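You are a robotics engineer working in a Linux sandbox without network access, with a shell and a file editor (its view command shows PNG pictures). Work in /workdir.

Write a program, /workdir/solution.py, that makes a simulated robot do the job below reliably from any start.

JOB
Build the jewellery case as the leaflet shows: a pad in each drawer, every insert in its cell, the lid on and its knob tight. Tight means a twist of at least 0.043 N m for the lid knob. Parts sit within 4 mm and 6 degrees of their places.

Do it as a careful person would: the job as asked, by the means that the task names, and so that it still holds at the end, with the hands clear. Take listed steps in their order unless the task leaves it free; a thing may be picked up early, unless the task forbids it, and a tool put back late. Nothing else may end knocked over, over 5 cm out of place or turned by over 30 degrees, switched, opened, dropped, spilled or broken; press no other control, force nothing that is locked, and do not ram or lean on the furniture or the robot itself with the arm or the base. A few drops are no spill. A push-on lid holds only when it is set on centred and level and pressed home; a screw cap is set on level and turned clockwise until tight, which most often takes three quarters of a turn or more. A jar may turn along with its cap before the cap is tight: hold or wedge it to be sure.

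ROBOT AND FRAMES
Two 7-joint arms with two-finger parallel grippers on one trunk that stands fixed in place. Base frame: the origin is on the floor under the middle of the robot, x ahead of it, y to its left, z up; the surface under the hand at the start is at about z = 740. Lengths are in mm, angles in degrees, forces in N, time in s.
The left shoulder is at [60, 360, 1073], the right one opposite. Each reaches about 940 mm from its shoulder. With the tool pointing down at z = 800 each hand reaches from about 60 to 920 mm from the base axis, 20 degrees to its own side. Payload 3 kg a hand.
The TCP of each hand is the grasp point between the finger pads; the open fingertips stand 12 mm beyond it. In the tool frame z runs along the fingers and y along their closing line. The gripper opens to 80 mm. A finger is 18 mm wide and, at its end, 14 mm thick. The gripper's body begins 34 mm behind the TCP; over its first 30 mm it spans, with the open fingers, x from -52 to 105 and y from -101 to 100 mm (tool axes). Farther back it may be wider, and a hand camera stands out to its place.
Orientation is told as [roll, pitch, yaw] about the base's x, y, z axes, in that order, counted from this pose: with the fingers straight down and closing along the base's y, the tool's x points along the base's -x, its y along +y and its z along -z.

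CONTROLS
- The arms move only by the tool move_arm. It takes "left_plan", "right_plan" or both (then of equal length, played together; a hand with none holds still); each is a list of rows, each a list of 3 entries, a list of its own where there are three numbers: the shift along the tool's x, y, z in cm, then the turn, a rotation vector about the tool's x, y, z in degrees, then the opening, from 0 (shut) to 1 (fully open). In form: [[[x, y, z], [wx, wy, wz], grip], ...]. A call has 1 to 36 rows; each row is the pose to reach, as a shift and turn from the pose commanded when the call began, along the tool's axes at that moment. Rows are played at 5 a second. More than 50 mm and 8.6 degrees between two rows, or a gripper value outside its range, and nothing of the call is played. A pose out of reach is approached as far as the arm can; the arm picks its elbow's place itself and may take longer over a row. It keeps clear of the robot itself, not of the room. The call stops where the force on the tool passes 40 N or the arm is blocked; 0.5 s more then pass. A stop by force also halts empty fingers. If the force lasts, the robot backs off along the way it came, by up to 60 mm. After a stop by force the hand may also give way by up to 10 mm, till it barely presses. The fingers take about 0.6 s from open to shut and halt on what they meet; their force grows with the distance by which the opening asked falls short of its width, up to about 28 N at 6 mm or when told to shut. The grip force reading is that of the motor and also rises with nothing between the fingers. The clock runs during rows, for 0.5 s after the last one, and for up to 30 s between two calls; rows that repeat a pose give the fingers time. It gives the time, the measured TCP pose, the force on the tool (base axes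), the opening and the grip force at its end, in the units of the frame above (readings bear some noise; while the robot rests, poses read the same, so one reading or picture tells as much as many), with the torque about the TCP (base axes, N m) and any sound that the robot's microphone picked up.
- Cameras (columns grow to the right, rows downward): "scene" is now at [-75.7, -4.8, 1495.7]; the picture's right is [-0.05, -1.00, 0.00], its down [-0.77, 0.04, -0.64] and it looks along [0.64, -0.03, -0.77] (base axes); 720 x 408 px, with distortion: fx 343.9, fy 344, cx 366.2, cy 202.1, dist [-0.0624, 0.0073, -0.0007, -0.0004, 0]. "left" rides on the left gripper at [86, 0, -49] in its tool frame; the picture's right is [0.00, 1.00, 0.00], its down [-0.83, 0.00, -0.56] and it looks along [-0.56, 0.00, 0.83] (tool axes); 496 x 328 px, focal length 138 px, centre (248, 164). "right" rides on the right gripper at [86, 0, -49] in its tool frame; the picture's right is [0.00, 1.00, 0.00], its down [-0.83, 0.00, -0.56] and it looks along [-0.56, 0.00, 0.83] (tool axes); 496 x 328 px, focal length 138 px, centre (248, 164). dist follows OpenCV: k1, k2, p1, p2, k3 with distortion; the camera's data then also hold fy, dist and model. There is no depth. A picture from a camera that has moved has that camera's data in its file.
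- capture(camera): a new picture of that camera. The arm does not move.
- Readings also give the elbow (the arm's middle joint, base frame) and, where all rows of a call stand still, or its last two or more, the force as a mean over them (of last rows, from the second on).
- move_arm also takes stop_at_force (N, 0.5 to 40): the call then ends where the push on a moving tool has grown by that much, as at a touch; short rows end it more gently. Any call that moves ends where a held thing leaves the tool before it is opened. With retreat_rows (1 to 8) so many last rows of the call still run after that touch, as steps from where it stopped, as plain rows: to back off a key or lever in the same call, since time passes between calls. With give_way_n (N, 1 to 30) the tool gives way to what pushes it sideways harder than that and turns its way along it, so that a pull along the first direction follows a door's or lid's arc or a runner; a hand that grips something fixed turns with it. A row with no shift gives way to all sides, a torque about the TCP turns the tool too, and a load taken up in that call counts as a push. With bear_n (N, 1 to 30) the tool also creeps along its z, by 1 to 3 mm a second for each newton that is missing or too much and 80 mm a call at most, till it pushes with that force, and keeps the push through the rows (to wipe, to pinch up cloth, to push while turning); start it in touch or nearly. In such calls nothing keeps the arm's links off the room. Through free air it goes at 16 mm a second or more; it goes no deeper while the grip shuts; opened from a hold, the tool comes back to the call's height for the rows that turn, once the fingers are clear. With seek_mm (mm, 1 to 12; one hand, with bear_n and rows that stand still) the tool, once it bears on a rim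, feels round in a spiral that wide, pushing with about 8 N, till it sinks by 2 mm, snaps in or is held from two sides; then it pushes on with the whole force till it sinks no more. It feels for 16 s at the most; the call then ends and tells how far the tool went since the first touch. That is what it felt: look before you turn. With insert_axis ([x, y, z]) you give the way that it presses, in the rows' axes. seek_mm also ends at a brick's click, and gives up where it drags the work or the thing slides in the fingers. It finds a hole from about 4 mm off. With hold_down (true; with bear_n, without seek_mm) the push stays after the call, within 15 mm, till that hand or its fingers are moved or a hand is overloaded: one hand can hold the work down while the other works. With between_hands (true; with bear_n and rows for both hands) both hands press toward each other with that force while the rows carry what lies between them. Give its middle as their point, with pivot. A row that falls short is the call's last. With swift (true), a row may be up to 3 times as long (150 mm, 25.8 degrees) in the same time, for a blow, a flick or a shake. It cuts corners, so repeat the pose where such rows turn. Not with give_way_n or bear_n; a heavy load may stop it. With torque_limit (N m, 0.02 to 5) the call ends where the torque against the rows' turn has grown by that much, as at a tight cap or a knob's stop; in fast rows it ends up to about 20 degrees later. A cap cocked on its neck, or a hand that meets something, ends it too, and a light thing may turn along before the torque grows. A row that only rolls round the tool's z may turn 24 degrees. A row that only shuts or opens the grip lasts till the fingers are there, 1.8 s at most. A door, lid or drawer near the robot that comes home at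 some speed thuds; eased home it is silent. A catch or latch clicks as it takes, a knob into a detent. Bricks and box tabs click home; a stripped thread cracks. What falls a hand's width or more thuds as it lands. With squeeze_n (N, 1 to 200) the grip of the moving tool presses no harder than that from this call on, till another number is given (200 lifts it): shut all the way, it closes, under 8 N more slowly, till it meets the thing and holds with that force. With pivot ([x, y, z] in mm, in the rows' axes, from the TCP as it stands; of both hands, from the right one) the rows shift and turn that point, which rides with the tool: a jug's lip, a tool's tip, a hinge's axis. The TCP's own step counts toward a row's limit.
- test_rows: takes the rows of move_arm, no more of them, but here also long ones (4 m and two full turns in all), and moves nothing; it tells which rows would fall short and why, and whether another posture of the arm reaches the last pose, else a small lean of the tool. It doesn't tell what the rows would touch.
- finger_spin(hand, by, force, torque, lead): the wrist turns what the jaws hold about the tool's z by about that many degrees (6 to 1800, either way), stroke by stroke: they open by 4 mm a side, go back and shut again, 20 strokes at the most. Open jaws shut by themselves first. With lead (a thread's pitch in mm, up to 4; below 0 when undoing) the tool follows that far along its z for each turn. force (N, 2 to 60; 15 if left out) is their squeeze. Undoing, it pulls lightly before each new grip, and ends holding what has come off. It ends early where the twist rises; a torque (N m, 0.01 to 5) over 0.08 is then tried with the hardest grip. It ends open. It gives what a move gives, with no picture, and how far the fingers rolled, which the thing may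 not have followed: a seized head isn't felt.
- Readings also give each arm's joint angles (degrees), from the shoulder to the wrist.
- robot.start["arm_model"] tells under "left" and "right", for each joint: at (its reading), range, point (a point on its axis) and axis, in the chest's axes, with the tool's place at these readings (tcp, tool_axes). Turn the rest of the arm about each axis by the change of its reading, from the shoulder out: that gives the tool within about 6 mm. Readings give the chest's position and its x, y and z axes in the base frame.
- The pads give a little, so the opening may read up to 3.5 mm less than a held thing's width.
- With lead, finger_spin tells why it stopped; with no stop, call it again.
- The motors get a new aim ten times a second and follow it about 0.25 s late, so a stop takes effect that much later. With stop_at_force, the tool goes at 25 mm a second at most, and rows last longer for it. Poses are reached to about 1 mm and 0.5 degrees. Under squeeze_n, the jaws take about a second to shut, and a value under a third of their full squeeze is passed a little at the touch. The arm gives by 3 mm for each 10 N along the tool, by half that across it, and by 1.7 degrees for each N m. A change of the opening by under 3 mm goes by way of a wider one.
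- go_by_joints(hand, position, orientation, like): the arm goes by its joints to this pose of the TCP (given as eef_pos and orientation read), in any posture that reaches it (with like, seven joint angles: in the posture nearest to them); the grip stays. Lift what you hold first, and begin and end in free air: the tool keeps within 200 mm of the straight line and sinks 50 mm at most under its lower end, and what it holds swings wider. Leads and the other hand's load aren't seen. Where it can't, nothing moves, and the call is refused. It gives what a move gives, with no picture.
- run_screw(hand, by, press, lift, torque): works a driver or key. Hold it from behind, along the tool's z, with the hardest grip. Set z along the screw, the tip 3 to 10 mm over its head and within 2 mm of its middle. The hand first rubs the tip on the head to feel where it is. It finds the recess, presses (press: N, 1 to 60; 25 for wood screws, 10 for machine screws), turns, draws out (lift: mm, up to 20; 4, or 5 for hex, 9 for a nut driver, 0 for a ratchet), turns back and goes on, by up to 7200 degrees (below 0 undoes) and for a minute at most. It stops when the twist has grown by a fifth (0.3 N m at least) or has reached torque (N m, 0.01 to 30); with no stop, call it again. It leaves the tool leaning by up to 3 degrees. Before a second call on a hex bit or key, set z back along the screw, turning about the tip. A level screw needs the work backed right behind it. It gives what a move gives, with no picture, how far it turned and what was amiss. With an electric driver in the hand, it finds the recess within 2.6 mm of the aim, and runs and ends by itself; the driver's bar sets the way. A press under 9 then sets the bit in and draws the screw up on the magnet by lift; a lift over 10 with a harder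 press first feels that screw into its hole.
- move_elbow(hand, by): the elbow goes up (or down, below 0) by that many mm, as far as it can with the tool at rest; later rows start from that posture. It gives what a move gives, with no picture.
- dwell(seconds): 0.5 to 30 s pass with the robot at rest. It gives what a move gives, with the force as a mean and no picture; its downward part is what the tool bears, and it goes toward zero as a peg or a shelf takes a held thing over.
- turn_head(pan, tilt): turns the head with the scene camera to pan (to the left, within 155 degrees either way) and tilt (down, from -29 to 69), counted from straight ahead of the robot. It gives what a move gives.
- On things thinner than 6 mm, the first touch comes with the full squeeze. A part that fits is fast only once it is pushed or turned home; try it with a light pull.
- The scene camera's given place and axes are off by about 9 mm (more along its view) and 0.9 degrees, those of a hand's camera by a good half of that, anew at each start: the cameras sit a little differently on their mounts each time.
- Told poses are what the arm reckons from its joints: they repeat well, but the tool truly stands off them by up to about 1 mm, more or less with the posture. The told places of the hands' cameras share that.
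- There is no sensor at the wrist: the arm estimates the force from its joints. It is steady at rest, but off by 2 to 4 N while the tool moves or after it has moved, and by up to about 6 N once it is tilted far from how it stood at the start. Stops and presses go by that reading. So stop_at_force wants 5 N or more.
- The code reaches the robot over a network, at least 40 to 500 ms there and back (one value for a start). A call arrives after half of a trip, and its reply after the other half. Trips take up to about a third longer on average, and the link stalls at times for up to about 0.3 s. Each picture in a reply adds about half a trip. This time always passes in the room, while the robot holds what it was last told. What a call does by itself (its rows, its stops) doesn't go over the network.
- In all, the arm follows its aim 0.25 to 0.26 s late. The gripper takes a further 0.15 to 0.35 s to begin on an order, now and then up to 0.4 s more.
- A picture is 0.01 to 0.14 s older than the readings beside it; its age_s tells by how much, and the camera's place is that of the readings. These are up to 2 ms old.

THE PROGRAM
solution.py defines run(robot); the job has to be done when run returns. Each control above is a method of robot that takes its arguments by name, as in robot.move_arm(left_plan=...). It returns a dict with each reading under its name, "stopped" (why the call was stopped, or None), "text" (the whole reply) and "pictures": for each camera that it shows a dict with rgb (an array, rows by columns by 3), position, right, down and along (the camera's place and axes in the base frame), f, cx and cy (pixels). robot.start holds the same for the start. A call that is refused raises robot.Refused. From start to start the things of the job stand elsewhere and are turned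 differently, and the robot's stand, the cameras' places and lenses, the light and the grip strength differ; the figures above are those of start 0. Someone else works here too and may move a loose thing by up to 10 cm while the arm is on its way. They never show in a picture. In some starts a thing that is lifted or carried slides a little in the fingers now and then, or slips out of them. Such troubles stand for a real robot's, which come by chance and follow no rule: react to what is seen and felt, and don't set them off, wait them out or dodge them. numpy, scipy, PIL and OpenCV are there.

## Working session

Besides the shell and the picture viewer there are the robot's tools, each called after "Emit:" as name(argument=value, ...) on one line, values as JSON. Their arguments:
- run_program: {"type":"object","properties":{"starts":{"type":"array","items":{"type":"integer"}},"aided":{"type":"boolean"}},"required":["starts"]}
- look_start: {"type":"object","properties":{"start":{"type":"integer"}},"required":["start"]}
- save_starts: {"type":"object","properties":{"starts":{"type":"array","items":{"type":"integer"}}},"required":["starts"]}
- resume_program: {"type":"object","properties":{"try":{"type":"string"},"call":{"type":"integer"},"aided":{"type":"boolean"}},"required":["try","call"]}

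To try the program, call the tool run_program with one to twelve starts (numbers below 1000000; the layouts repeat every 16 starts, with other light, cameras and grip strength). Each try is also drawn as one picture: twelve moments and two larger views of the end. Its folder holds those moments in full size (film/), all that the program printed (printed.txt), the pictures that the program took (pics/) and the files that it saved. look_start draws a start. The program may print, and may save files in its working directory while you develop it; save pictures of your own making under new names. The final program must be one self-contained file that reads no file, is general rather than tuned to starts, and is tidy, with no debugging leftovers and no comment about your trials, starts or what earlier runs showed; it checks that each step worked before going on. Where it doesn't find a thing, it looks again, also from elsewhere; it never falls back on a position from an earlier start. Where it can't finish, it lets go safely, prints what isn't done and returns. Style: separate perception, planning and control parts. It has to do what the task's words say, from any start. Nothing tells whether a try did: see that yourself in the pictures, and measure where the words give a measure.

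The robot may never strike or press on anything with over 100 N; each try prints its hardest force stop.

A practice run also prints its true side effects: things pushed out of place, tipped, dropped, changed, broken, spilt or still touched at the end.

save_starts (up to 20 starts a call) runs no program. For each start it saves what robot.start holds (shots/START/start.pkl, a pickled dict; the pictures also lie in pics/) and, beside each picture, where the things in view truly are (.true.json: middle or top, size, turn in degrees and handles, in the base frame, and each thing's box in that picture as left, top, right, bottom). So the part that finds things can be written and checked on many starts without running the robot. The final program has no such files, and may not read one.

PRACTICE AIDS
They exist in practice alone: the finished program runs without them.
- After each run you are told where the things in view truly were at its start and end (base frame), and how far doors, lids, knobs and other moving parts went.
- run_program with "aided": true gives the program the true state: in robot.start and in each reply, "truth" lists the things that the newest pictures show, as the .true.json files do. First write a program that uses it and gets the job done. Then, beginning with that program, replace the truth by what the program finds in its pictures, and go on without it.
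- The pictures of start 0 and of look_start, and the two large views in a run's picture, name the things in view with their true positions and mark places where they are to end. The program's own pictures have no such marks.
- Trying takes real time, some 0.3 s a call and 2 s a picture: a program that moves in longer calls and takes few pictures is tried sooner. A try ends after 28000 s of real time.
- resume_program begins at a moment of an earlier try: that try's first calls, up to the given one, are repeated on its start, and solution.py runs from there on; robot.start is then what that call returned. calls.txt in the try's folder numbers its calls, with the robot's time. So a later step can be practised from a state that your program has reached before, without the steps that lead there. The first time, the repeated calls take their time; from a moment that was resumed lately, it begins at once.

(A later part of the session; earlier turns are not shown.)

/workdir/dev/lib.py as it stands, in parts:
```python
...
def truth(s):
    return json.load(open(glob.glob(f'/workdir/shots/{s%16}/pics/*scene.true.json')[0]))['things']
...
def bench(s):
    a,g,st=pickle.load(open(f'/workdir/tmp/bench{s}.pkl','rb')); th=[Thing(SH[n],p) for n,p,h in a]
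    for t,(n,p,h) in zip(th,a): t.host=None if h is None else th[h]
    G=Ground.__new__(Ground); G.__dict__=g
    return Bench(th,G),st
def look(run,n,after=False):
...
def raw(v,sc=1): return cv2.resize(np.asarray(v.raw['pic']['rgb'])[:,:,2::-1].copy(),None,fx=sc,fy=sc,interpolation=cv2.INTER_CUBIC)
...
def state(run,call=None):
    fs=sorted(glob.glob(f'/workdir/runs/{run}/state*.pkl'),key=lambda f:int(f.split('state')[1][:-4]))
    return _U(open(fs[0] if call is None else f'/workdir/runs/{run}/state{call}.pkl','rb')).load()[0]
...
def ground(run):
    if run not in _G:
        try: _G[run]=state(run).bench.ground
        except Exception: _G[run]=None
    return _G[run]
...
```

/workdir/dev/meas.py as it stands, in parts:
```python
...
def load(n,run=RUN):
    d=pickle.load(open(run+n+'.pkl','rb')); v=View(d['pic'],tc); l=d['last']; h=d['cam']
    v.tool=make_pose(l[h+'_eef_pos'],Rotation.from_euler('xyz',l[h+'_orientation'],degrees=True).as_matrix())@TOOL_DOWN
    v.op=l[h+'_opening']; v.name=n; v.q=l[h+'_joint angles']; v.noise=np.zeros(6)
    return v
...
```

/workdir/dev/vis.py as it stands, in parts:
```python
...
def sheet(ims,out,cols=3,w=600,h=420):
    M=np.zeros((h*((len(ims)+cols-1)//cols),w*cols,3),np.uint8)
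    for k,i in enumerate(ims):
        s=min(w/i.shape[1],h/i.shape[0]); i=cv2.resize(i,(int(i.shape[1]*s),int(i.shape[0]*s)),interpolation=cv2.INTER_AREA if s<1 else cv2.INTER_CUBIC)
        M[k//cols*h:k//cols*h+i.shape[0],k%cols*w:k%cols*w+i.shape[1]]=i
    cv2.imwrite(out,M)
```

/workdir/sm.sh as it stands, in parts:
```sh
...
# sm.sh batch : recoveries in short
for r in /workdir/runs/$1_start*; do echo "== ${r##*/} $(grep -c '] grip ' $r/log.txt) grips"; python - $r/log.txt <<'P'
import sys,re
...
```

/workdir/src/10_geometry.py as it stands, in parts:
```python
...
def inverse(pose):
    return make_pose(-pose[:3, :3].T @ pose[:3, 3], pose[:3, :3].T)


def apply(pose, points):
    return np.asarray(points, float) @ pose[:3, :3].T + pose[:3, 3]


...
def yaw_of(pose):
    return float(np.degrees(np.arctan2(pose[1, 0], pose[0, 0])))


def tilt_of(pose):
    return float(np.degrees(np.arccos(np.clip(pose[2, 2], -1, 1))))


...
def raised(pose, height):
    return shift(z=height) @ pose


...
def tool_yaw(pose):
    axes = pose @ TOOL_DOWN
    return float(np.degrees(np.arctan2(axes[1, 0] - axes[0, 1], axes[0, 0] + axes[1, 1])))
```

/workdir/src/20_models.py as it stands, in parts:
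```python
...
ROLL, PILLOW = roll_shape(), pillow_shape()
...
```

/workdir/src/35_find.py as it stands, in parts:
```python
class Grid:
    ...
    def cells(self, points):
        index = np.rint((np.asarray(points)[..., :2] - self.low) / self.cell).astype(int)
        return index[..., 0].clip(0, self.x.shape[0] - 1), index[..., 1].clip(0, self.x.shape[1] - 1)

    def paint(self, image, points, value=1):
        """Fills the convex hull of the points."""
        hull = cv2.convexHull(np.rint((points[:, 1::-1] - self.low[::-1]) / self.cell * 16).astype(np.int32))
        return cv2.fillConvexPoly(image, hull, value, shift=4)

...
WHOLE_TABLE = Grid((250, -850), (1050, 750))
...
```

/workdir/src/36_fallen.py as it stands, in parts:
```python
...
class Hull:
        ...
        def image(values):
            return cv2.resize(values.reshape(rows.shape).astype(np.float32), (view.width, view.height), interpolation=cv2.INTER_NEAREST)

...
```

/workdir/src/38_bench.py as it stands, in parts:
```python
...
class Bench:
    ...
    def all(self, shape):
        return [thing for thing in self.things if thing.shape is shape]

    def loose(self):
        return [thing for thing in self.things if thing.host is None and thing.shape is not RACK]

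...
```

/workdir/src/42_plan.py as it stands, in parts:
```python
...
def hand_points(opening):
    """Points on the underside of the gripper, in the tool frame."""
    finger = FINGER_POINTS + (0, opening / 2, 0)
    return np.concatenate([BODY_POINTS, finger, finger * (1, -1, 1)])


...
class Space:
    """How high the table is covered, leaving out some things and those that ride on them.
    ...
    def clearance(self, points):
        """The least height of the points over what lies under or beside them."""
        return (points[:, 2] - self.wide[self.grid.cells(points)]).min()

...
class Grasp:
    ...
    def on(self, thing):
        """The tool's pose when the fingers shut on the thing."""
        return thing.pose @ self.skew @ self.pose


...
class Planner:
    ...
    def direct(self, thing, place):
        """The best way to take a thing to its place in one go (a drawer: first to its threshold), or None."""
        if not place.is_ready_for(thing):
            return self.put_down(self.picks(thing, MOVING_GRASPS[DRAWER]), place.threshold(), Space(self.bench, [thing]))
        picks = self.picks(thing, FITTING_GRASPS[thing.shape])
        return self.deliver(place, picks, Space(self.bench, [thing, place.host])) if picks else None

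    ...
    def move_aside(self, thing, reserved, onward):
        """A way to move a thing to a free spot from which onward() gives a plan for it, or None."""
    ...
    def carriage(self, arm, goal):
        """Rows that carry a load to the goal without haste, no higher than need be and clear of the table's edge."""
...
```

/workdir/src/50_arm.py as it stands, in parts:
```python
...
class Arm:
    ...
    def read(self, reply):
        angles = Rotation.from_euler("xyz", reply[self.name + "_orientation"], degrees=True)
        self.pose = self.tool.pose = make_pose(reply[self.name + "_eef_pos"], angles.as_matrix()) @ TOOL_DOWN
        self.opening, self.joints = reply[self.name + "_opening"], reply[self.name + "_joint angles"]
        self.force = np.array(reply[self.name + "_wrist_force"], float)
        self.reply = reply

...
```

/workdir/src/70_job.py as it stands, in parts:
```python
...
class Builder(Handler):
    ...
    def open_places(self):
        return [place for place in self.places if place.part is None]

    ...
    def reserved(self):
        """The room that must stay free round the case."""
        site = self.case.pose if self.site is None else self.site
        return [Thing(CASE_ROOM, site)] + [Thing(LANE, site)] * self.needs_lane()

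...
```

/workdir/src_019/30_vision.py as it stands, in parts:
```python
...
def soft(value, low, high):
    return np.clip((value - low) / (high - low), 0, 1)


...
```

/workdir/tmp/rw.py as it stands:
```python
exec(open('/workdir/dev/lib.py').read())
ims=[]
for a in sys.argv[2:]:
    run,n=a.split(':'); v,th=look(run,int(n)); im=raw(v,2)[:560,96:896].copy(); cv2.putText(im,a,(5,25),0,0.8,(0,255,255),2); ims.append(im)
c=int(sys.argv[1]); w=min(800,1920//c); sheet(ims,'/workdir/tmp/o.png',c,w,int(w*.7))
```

View /workdir/tmp/o.png

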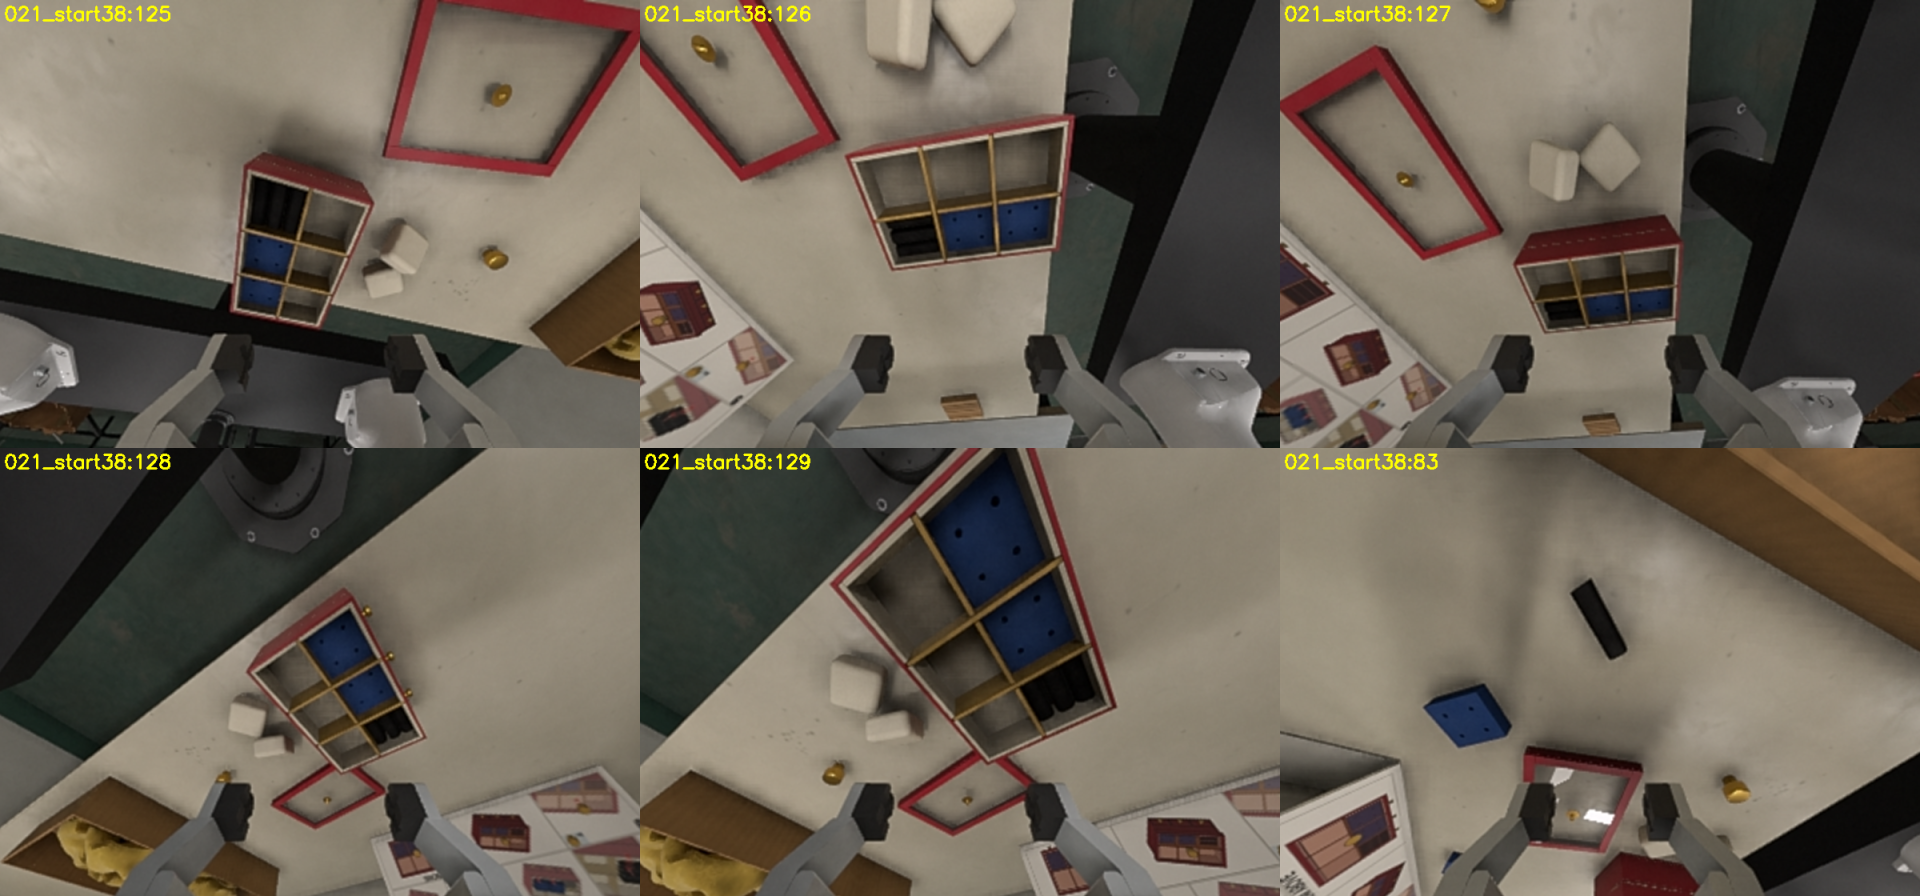

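```bash
cd /workdir && cat > tmp/c1.py <<'E'
exec(open('/workdir/dev/lib.py').read())
np.set_printoptions(precision=1,suppress=True,linewidth=200)
b=state('021_start38',397)
for t in truth(38): 
    if t['name'] in ('carton','box','packing carton') or 'cart' in t['name']: print(t)
v,th=look('021_start38',83,True)
roll=min([t for t in b.bench.things if t.shape is ROLL and t.host is None],key=lambda t:np.linalg.norm(t.position-v.tool[:3,3]))
print([ (t.shape.name,t.position) for t in b.bench.loose()])
place=b.open_places()[0]
plan=b.planner.move_aside(roll,b.reserved(),lambda: b.planner.direct(roll,place))
g=plan.grasp; print(plan.cost,roll.position,yaw_of(roll.pose),g.spot,g.width,'tool',g.on(roll)[:3,3],tool_yaw(g.on(roll)),180-tilt_of(g.on(roll)),'goal',plan.goal[:3,3],tool_yaw(plan.goal@g.pose))
arm=plan.arm; arm.aim=arm.pose=arm.tool.pose=g.on(roll); arm.opening=14.3; roll.host,roll.seat=arm.tool,inverse(g.pose); arm.load=roll
rows=b.planner.carriage(arm,raised(plan.goal@g.pose,12))
H=b.bench.ground.heights; im=np.dstack([((H-740)*2).clip(0,255)]*3).astype(np.uint8); im[b.bench.ground.bare]=(0,60,0)
for t in b.bench.things: WHOLE_TABLE.paint(im,apply(t.pose,t.shape.vertices),(0,0,200))
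for k,r in enumerate(rows):
    p=apply(r,hand_points(14)); print(k+1,r[:3,3],round(tool_yaw(r)),Space(b.bench,[roll]).clearance(p).round(1))
    if k in(0,6): im[WHOLE_TABLE.cells(p)]=(255,255,0) if k else (0,255,255)
cv2.imwrite('tmp/o.png',cv2.resize(im[::-1,::-1][:,250:],None,fx=2.5,fy=2.5,interpolation=cv2.INTER_NEAREST))
E
python tmp/c1.py; python - <<'E'
import json,glob
print([(t['name'],t.get('centre') or t.get('top'),t.get('size'),t.get('yaw')) for t in json.load(open(glob.glob('/workdir/shots/6/pics/*scene.true.json')[0]))['things']])
E
```

```text
[('case', array([401.7, -82.5, 740. ])), ('lid', array([ 587.9, -223.7,  740. ])), ('watch pillow', array([ 464.4, -214.1,  740. ])), ('watch pillow', array([ 376.6, -211. ,  740. ])), ('stud pad', array([ 711.2, -320.5,  740. ])), ('stud pad', array([702.7, -13.6, 740. ])), ('knob', array([ 445.9, -333.7,  740. ])), ('ring roll', array([ 638.2, -433.5,  740. ]))]
4.417962680478945 [ 638.2 -433.5  740. ] 141.661311215212 [0. 0. 3.] 14.5 tool [ 637.5 -431.9  756.9] 111.66131122522471 14.999999988661216 goal [ 640. -400.  740.] 29.999999999999996
1 [ 637.5 -431.9  768.9] 112 13.5
2 [ 637.5 -431.9  768.9] 112 13.5
3 [ 637.7 -430.9  768.9] 109 13.5
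4 [ 637.9 -428.9  768.9] 104 13.5
5 [ 638.3 -425.9  768.9] 97 15.0
6 [ 638.6 -422.9  768.9] 89 15.0
7 [ 639.  -419.9  768.9] 82 15.0
8 [ 639.4 -417.   768.9] 75 15.0
9 [ 639.7 -414.   768.9] 67 15.0
10 [ 640.1 -411.   768.9] 60 15.0
11 [ 640.5 -408.   776.9] 52 23.0
12 [ 640.8 -405.1  790.9] 45 37.0
13 [ 641.2 -402.1  790.9] 37 12.0
14 [ 641.4 -400.1  792.6] 32 13.7
15 [ 641.6 -399.1  792.6] 30 12.0
16 [ 641.6 -399.1  786.7] 30 6.1
17 [ 641.6 -399.1  774.8] 30 -5.8
18 [ 641.6 -399.1  768.9] 30 -11.7
[('jewellery case', [446.0, -12.0, 774.0], [168.0, 110.0, 69.0], 106.0), ('small drawer', [431.0, 162.0, 755.0], [50.0, 117.0, 29.0], -113.0), ('drawer pad', [711.0, 87.0, 748.0], [45.0, 101.0, 16.0], -172.0), ('small drawer', [488.0, 281.0, 755.0], [50.0, 117.0, 29.0], -129.0), ('drawer pad', [606.0, -8.0, 748.0], [45.0, 101.0, 16.0], -26.0), ('small drawer', [364.0, 307.0, 755.0], [50.0, 117.0, 29.0], -179.0), ('drawer pad', [617.0, 228.0, 748.0], [45.0, 101.0, 16.0], 35.0), ('long divider', [477.0, 461.0, 759.0], [161.0, 2.0, 28.0], 4.0), ('short divider', [479.0, 429.0, 759.0], [103.0, 2.0, 28.0], 4.0), ('short divider', [482.0, 397.0, 759.0], [103.0, 2.0, 28.0], 4.0), ('ring roll', [393.0, -412.0, 748.0], [49.0, 15.0, 17.0], 84.0), ('ring roll', [639.0, -435.0, 748.0], [49.0, 15.0, 17.0], -37.0), ('ring roll', [342.0, -295.0, 748.0], [49.0, 15.0, 17.0], -150.0), ('watch pillow', [464.0, -214.0, 753.0], [49.0, 46.0, 26.0], -133.0), ('stud pad', [704.0, -14.0, 748.0], [49.0, 46.0, 16.0], 80.0), ('watch pillow', [377.0, -211.0, 753.0], [49.0, 46.0, 26.0], 128.0)]
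```

View /workdir/tmp/o.png

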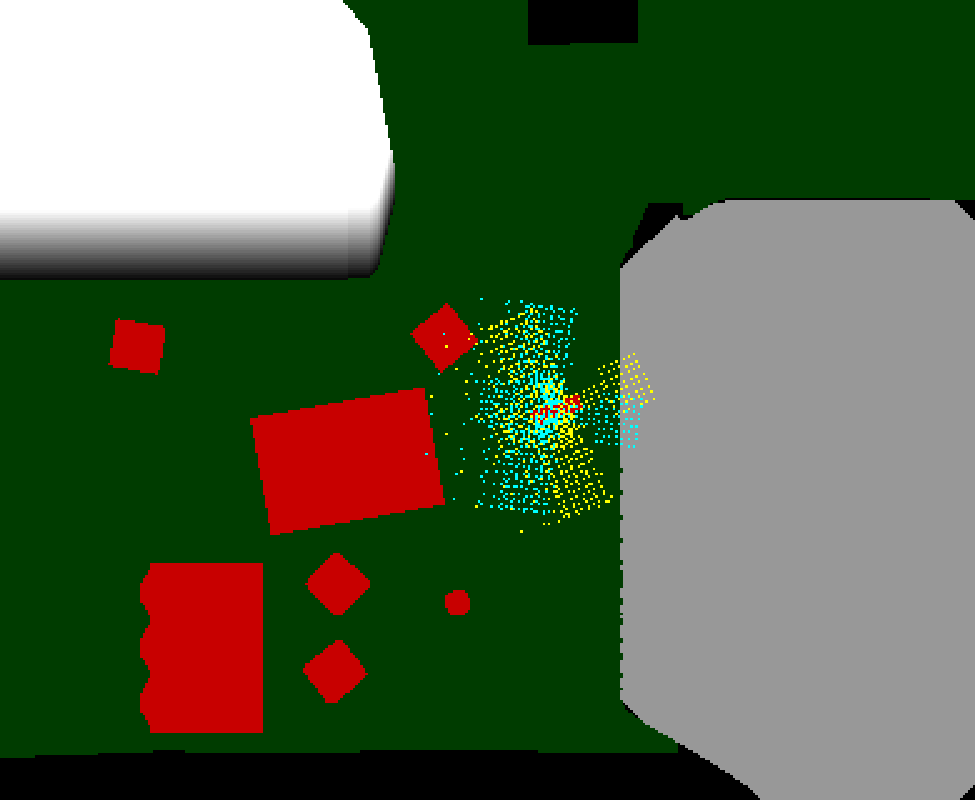

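```bash
cd /workdir && python - <<E
import glob,pickle
fs=sorted(glob.glob('runs/021_start43/look*.pkl'))
L=[ (int(f[-7:-4]),pickle.load(open(f,'rb'))['call']) for f in fs]
print([l for l in L if 540<=l[1]<=602])
E
python tmp/rw.py 3 021_start43:124 021_start43:125 021_start43:126 021_start43:130 021_start43:131 021_start43:132
```

```text
[(115, 543), (116, 545), (117, 547), (118, 549), (119, 551), (120, 553), (121, 555), (122, 557), (123, 559), (124, 561), (125, 563), (126, 565), (127, 567), (128, 569), (129, 571), (130, 573), (131, 587), (132, 589), (133, 591), (134, 593), (135, 595), (136, 597), (137, 599), (138, 601)]
```

View /workdir/tmp/o.png

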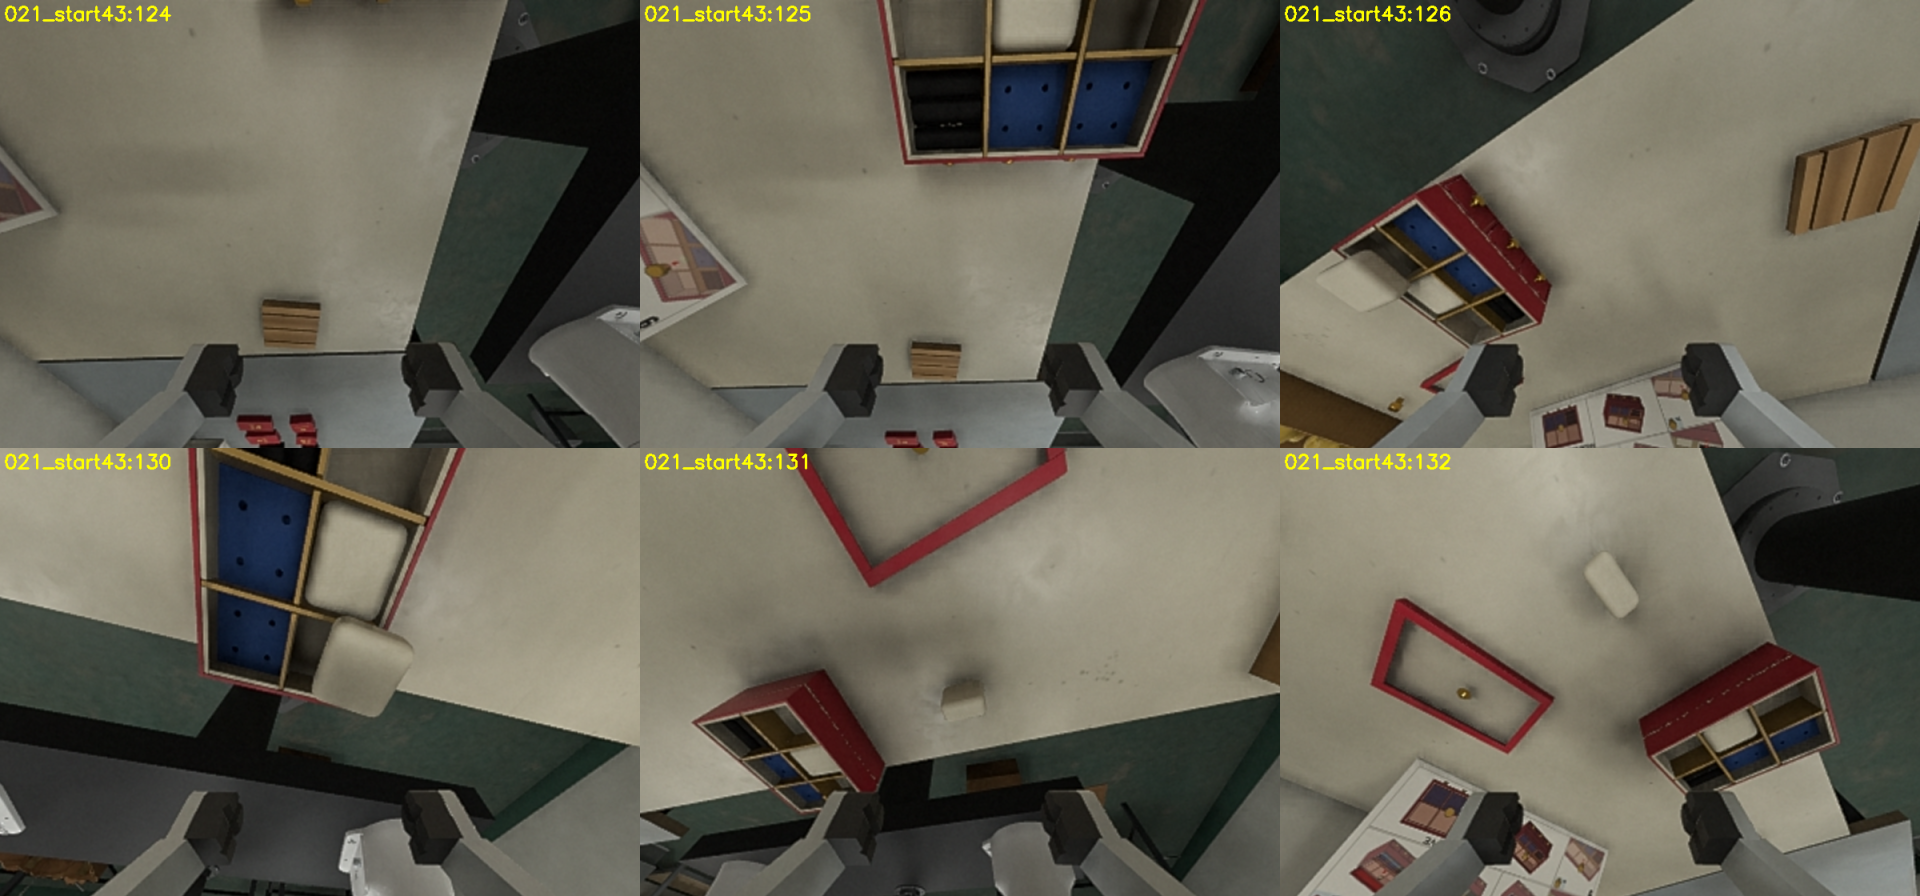

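```bash
cd /workdir && cat > tmp/cases.py <<'E'
exec(open('/workdir/dev/lib.py').read())
import re
cases=[]
for r in sorted(glob.glob('/workdir/runs/0[12][0-9]_start*')):
    run=r.split('/')[-1]
    if int(run[:3])<21 or not os.path.exists(r+'/log.txt'): continue
    L={int(f[-7:-4]):pickle.load(open(f,'rb')) for f in glob.glob(r+'/look*.pkl')}
    states=sorted(int(f.split('state')[1][:-4]) for f in glob.glob(r+'/state*.pkl'))
    calls=[int(m.group(1)) for m in re.finditer(r'\[(\d+) \d+\] fallen',open(r+'/log.txt').read())]
    seen=set()
    for c in calls:
        s=max(k for k in states if k<c)
        if s in seen: continue
        seen.add(s)
        b=state(run,s)
        if b.bench.lost is None: continue
        idx=b.bench.things.index(b.bench.lost); name=b.bench.lost.shape.name
        end=min([k for k in states if k>s]+[9999]); cs=[k for k in calls if s<k<=end]
        groups=[[n for n in sorted(L) if a<L[n]['call']<=z][-4:] for a,z in zip([s]+cs,cs)]
        others=[t.centre for t in b.bench.things if t.shape.name==name and t is not b.bench.lost]
        tr=[i for g in groups for n in g for i in (L[n]['truth']['things'] if isinstance(L[n]['truth'],dict) else L[n]['truth'] or []) if name in i['name'] and 'centre' in i and (name!='drawer' or 'pad' not in i['name']) and all(np.linalg.norm(o-i['centre'])>12 for o in others) and (name!='lid' or 'knob' not in i['name'])]
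        tr=tr[-1] if tr else None
        cases.append(dict(run=run,state=s,idx=idx,name=name,groups=groups,truth=tr))
        print(run,s,name,[g[0] for g in groups if g],tr and (tr['centre'],tr['tilt'],tr.get('yaw')))
pickle.dump(cases,open('/workdir/tmp/cases21.pkl','wb'))
E
python tmp/cases.py | grep "pillow\|case\|divider"; cat tmp/ff.py | head -50
```

```text
021_start32 79 case [24, 28] ([579.0, -67.0, 774.0], 0, 65.0)
021_start32 328 long divider [72, 76] ([538.0, 13.0, 754.0], 12, -140.0)
021_start35 281 short divider [55, 59] ([571.0, 129.0, 741.0], 90, -10.0)
021_start35 467 watch pillow [95, 99] ([548.0, -122.0, 753.0], 180, 88.0)
021_start36 38 case [13, 17, 21, 25, 29, 33, 37, 41] ([649.0, -40.0, 799.0], 15, 43.0)
021_start37 65 case [21, 25] ([686.0, 44.0, 774.0], 0, 120.0)
021_start37 576 watch pillow [129, 133] ([517.0, -100.0, 753.0], 0, 178.0)
021_start38 29 case [11, 15] ([397.0, -56.0, 774.0], 0, 138.0)
021_start38 558 watch pillow [125, 129] ([432.0, -211.0, 764.0], 140, 159.0)
021_start38 583 watch pillow [133, 137] ([432.0, -211.0, 764.0], 140, 159.0)
021_start39 39 case [12, 16] ([646.0, 39.0, 774.0], 0, -53.0)
021_start39 561 watch pillow [114, 118, 122, 126, 130, 134, 138] ([554.0, 8.0, 822.0], 4, 175.0)
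021_start39 631 watch pillow [142, 146] ([566.0, 275.0, 753.0], 0, 90.0)
021_start39 685 watch pillow [157, 161] ([602.0, 99.0, 803.0], 40, 16.0)
021_start39 713 watch pillow [165, 169] None
021_start40 527 watch pillow [110, 114, 118, 122] ([439.0, -125.0, 802.0], 90, 180.0)
021_start40 566 watch pillow [126, 130] ([439.0, -125.0, 802.0], 90, 180.0)
021_start40 596 watch pillow [134, 138] ([460.0, 148.0, 753.0], 0, -180.0)
021_start40 643 watch pillow [147, 151] ([417.0, -197.0, 753.0], 0, 156.0)
021_start42 74 case [22, 26] ([580.0, 0.0, 774.0], 0, 152.0)
021_start42 637 watch pillow [153, 157] ([488.0, -171.0, 753.0], 0, -44.0)
021_start43 540 watch pillow [115, 119, 123, 127] ([393.0, -160.0, 821.0], 4, 175.0)
021_start43 584 watch pillow [131, 135, 139, 143, 147, 151, 155, 159, 163, 167] ([453.0, -324.0, 763.0], 90, -90.0)
021_start43 701 watch pillow [177, 181] ([490.0, -277.0, 763.0], 90, -1.0)
021_start43 732 watch pillow [185, 189] ([513.0, -325.0, 753.0], 0, 89.0)
021_start43 762 watch pillow [193, 197] ([476.0, -339.0, 753.0], 0, -90.0)
exec(open('/workdir/dev/lib.py').read())
GRAV=float(os.environ.get("GRAV",200))
cases=sorted(glob.glob('/workdir/runs/'+(sys.argv[1])+'/drop*.pkl'))
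if len(sys.argv)>2: cases=[c for c in cases if any(k in c for k in sys.argv[2:])]
last=[None]
def note(*a): last[0]=a
ims=[]
def ff(sh,vs,grid,known,g,gs=()):
    p=Search(sh,vs,grid,known,g).result(gs); return None if p is None else Thing(sh,p)
for f in cases:
    run=f.split('/')[-2]; d=pickle.load(open(f,'rb')); sh=SH[d['shape']]; a,b=d['looks']
    L=[look(run,n) for n in range(a,b)]; vs=[v for v,_ in L]; known=L[0][1]; g=ground(run); t0=time.time()
    r=160+sh.radius; th=ff(sh,vs[:3],Grid(d['spot'][:2]-r,d['spot'][:2]+r),known,g); s1=last[0]; t1=time.time()-t0
    tr=d['truth']
    def desc(s,th): return 'None %.0f %.2f'%(s[1],s[2]) if th is None else 'ev %.0f sup %.2f err %s tilt %.0f'%(s[1],s[2],np.round(th.centre-(tr['centre'] if tr else 0)).astype(int).tolist(),tilt_of(th.pose))
    out=f"{run[-2:]}:{a} {sh.name} true {tr and (tr['tilt'],tr['centre'][2]-740)} | {desc(s1,th)} {t1:.0f}s"
    if len(vs)>3:
        c=np.array(tr['centre'][:2]); r=sh.radius+25
        th2=ff(sh,vs[1:],Grid(c-r,c+r),known,g,[th.pose] if th else []); out+=' | '+desc(last[0],th2); th=th2 or th
    print(out,flush=True)
    if th is not None: ims.append(overlay(vs[-1],[th],known,4,True))
sheet(ims,'/workdir/tmp/'+os.environ.get('O','o')+'.png',8,240,200)
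```

```bash
cd /workdir && cat > tmp/pe.py <<'E'
exec(open('/workdir/dev/lib.py').read())
ims=[]
for a in sys.argv[1:]:
    run,n=a.split(':'); v,th=look('021_start'+run,int(n))
    L=np.log(cv2.GaussianBlur(v.image.mean(axis=2),(0,0),1.0)+0.05)
    gx,gy=[cv2.Scharr(L,cv2.CV_32F,*d,scale=1/32) for d in((1,0),(0,1))]
    g=np.hypot(gx,gy); r=(g-cv2.GaussianBlur(np.minimum(g,0.06),(0,0),2.5))
    ims+= [cv2.resize(x[:260,98:398],None,fx=1.6,fy=1.6,interpolation=cv2.INTER_CUBIC) for x in (raw(v), cv2.cvtColor((soft(r,0.001,0.012)*255).astype(np.uint8),cv2.COLOR_GRAY2BGR))]
sheet(ims,'/workdir/tmp/o.png',4,480,416)
E
python tmp/pe.py 43:131 43:132 43:116 38:127 39:115 40:111
```

```text
(no output)
```

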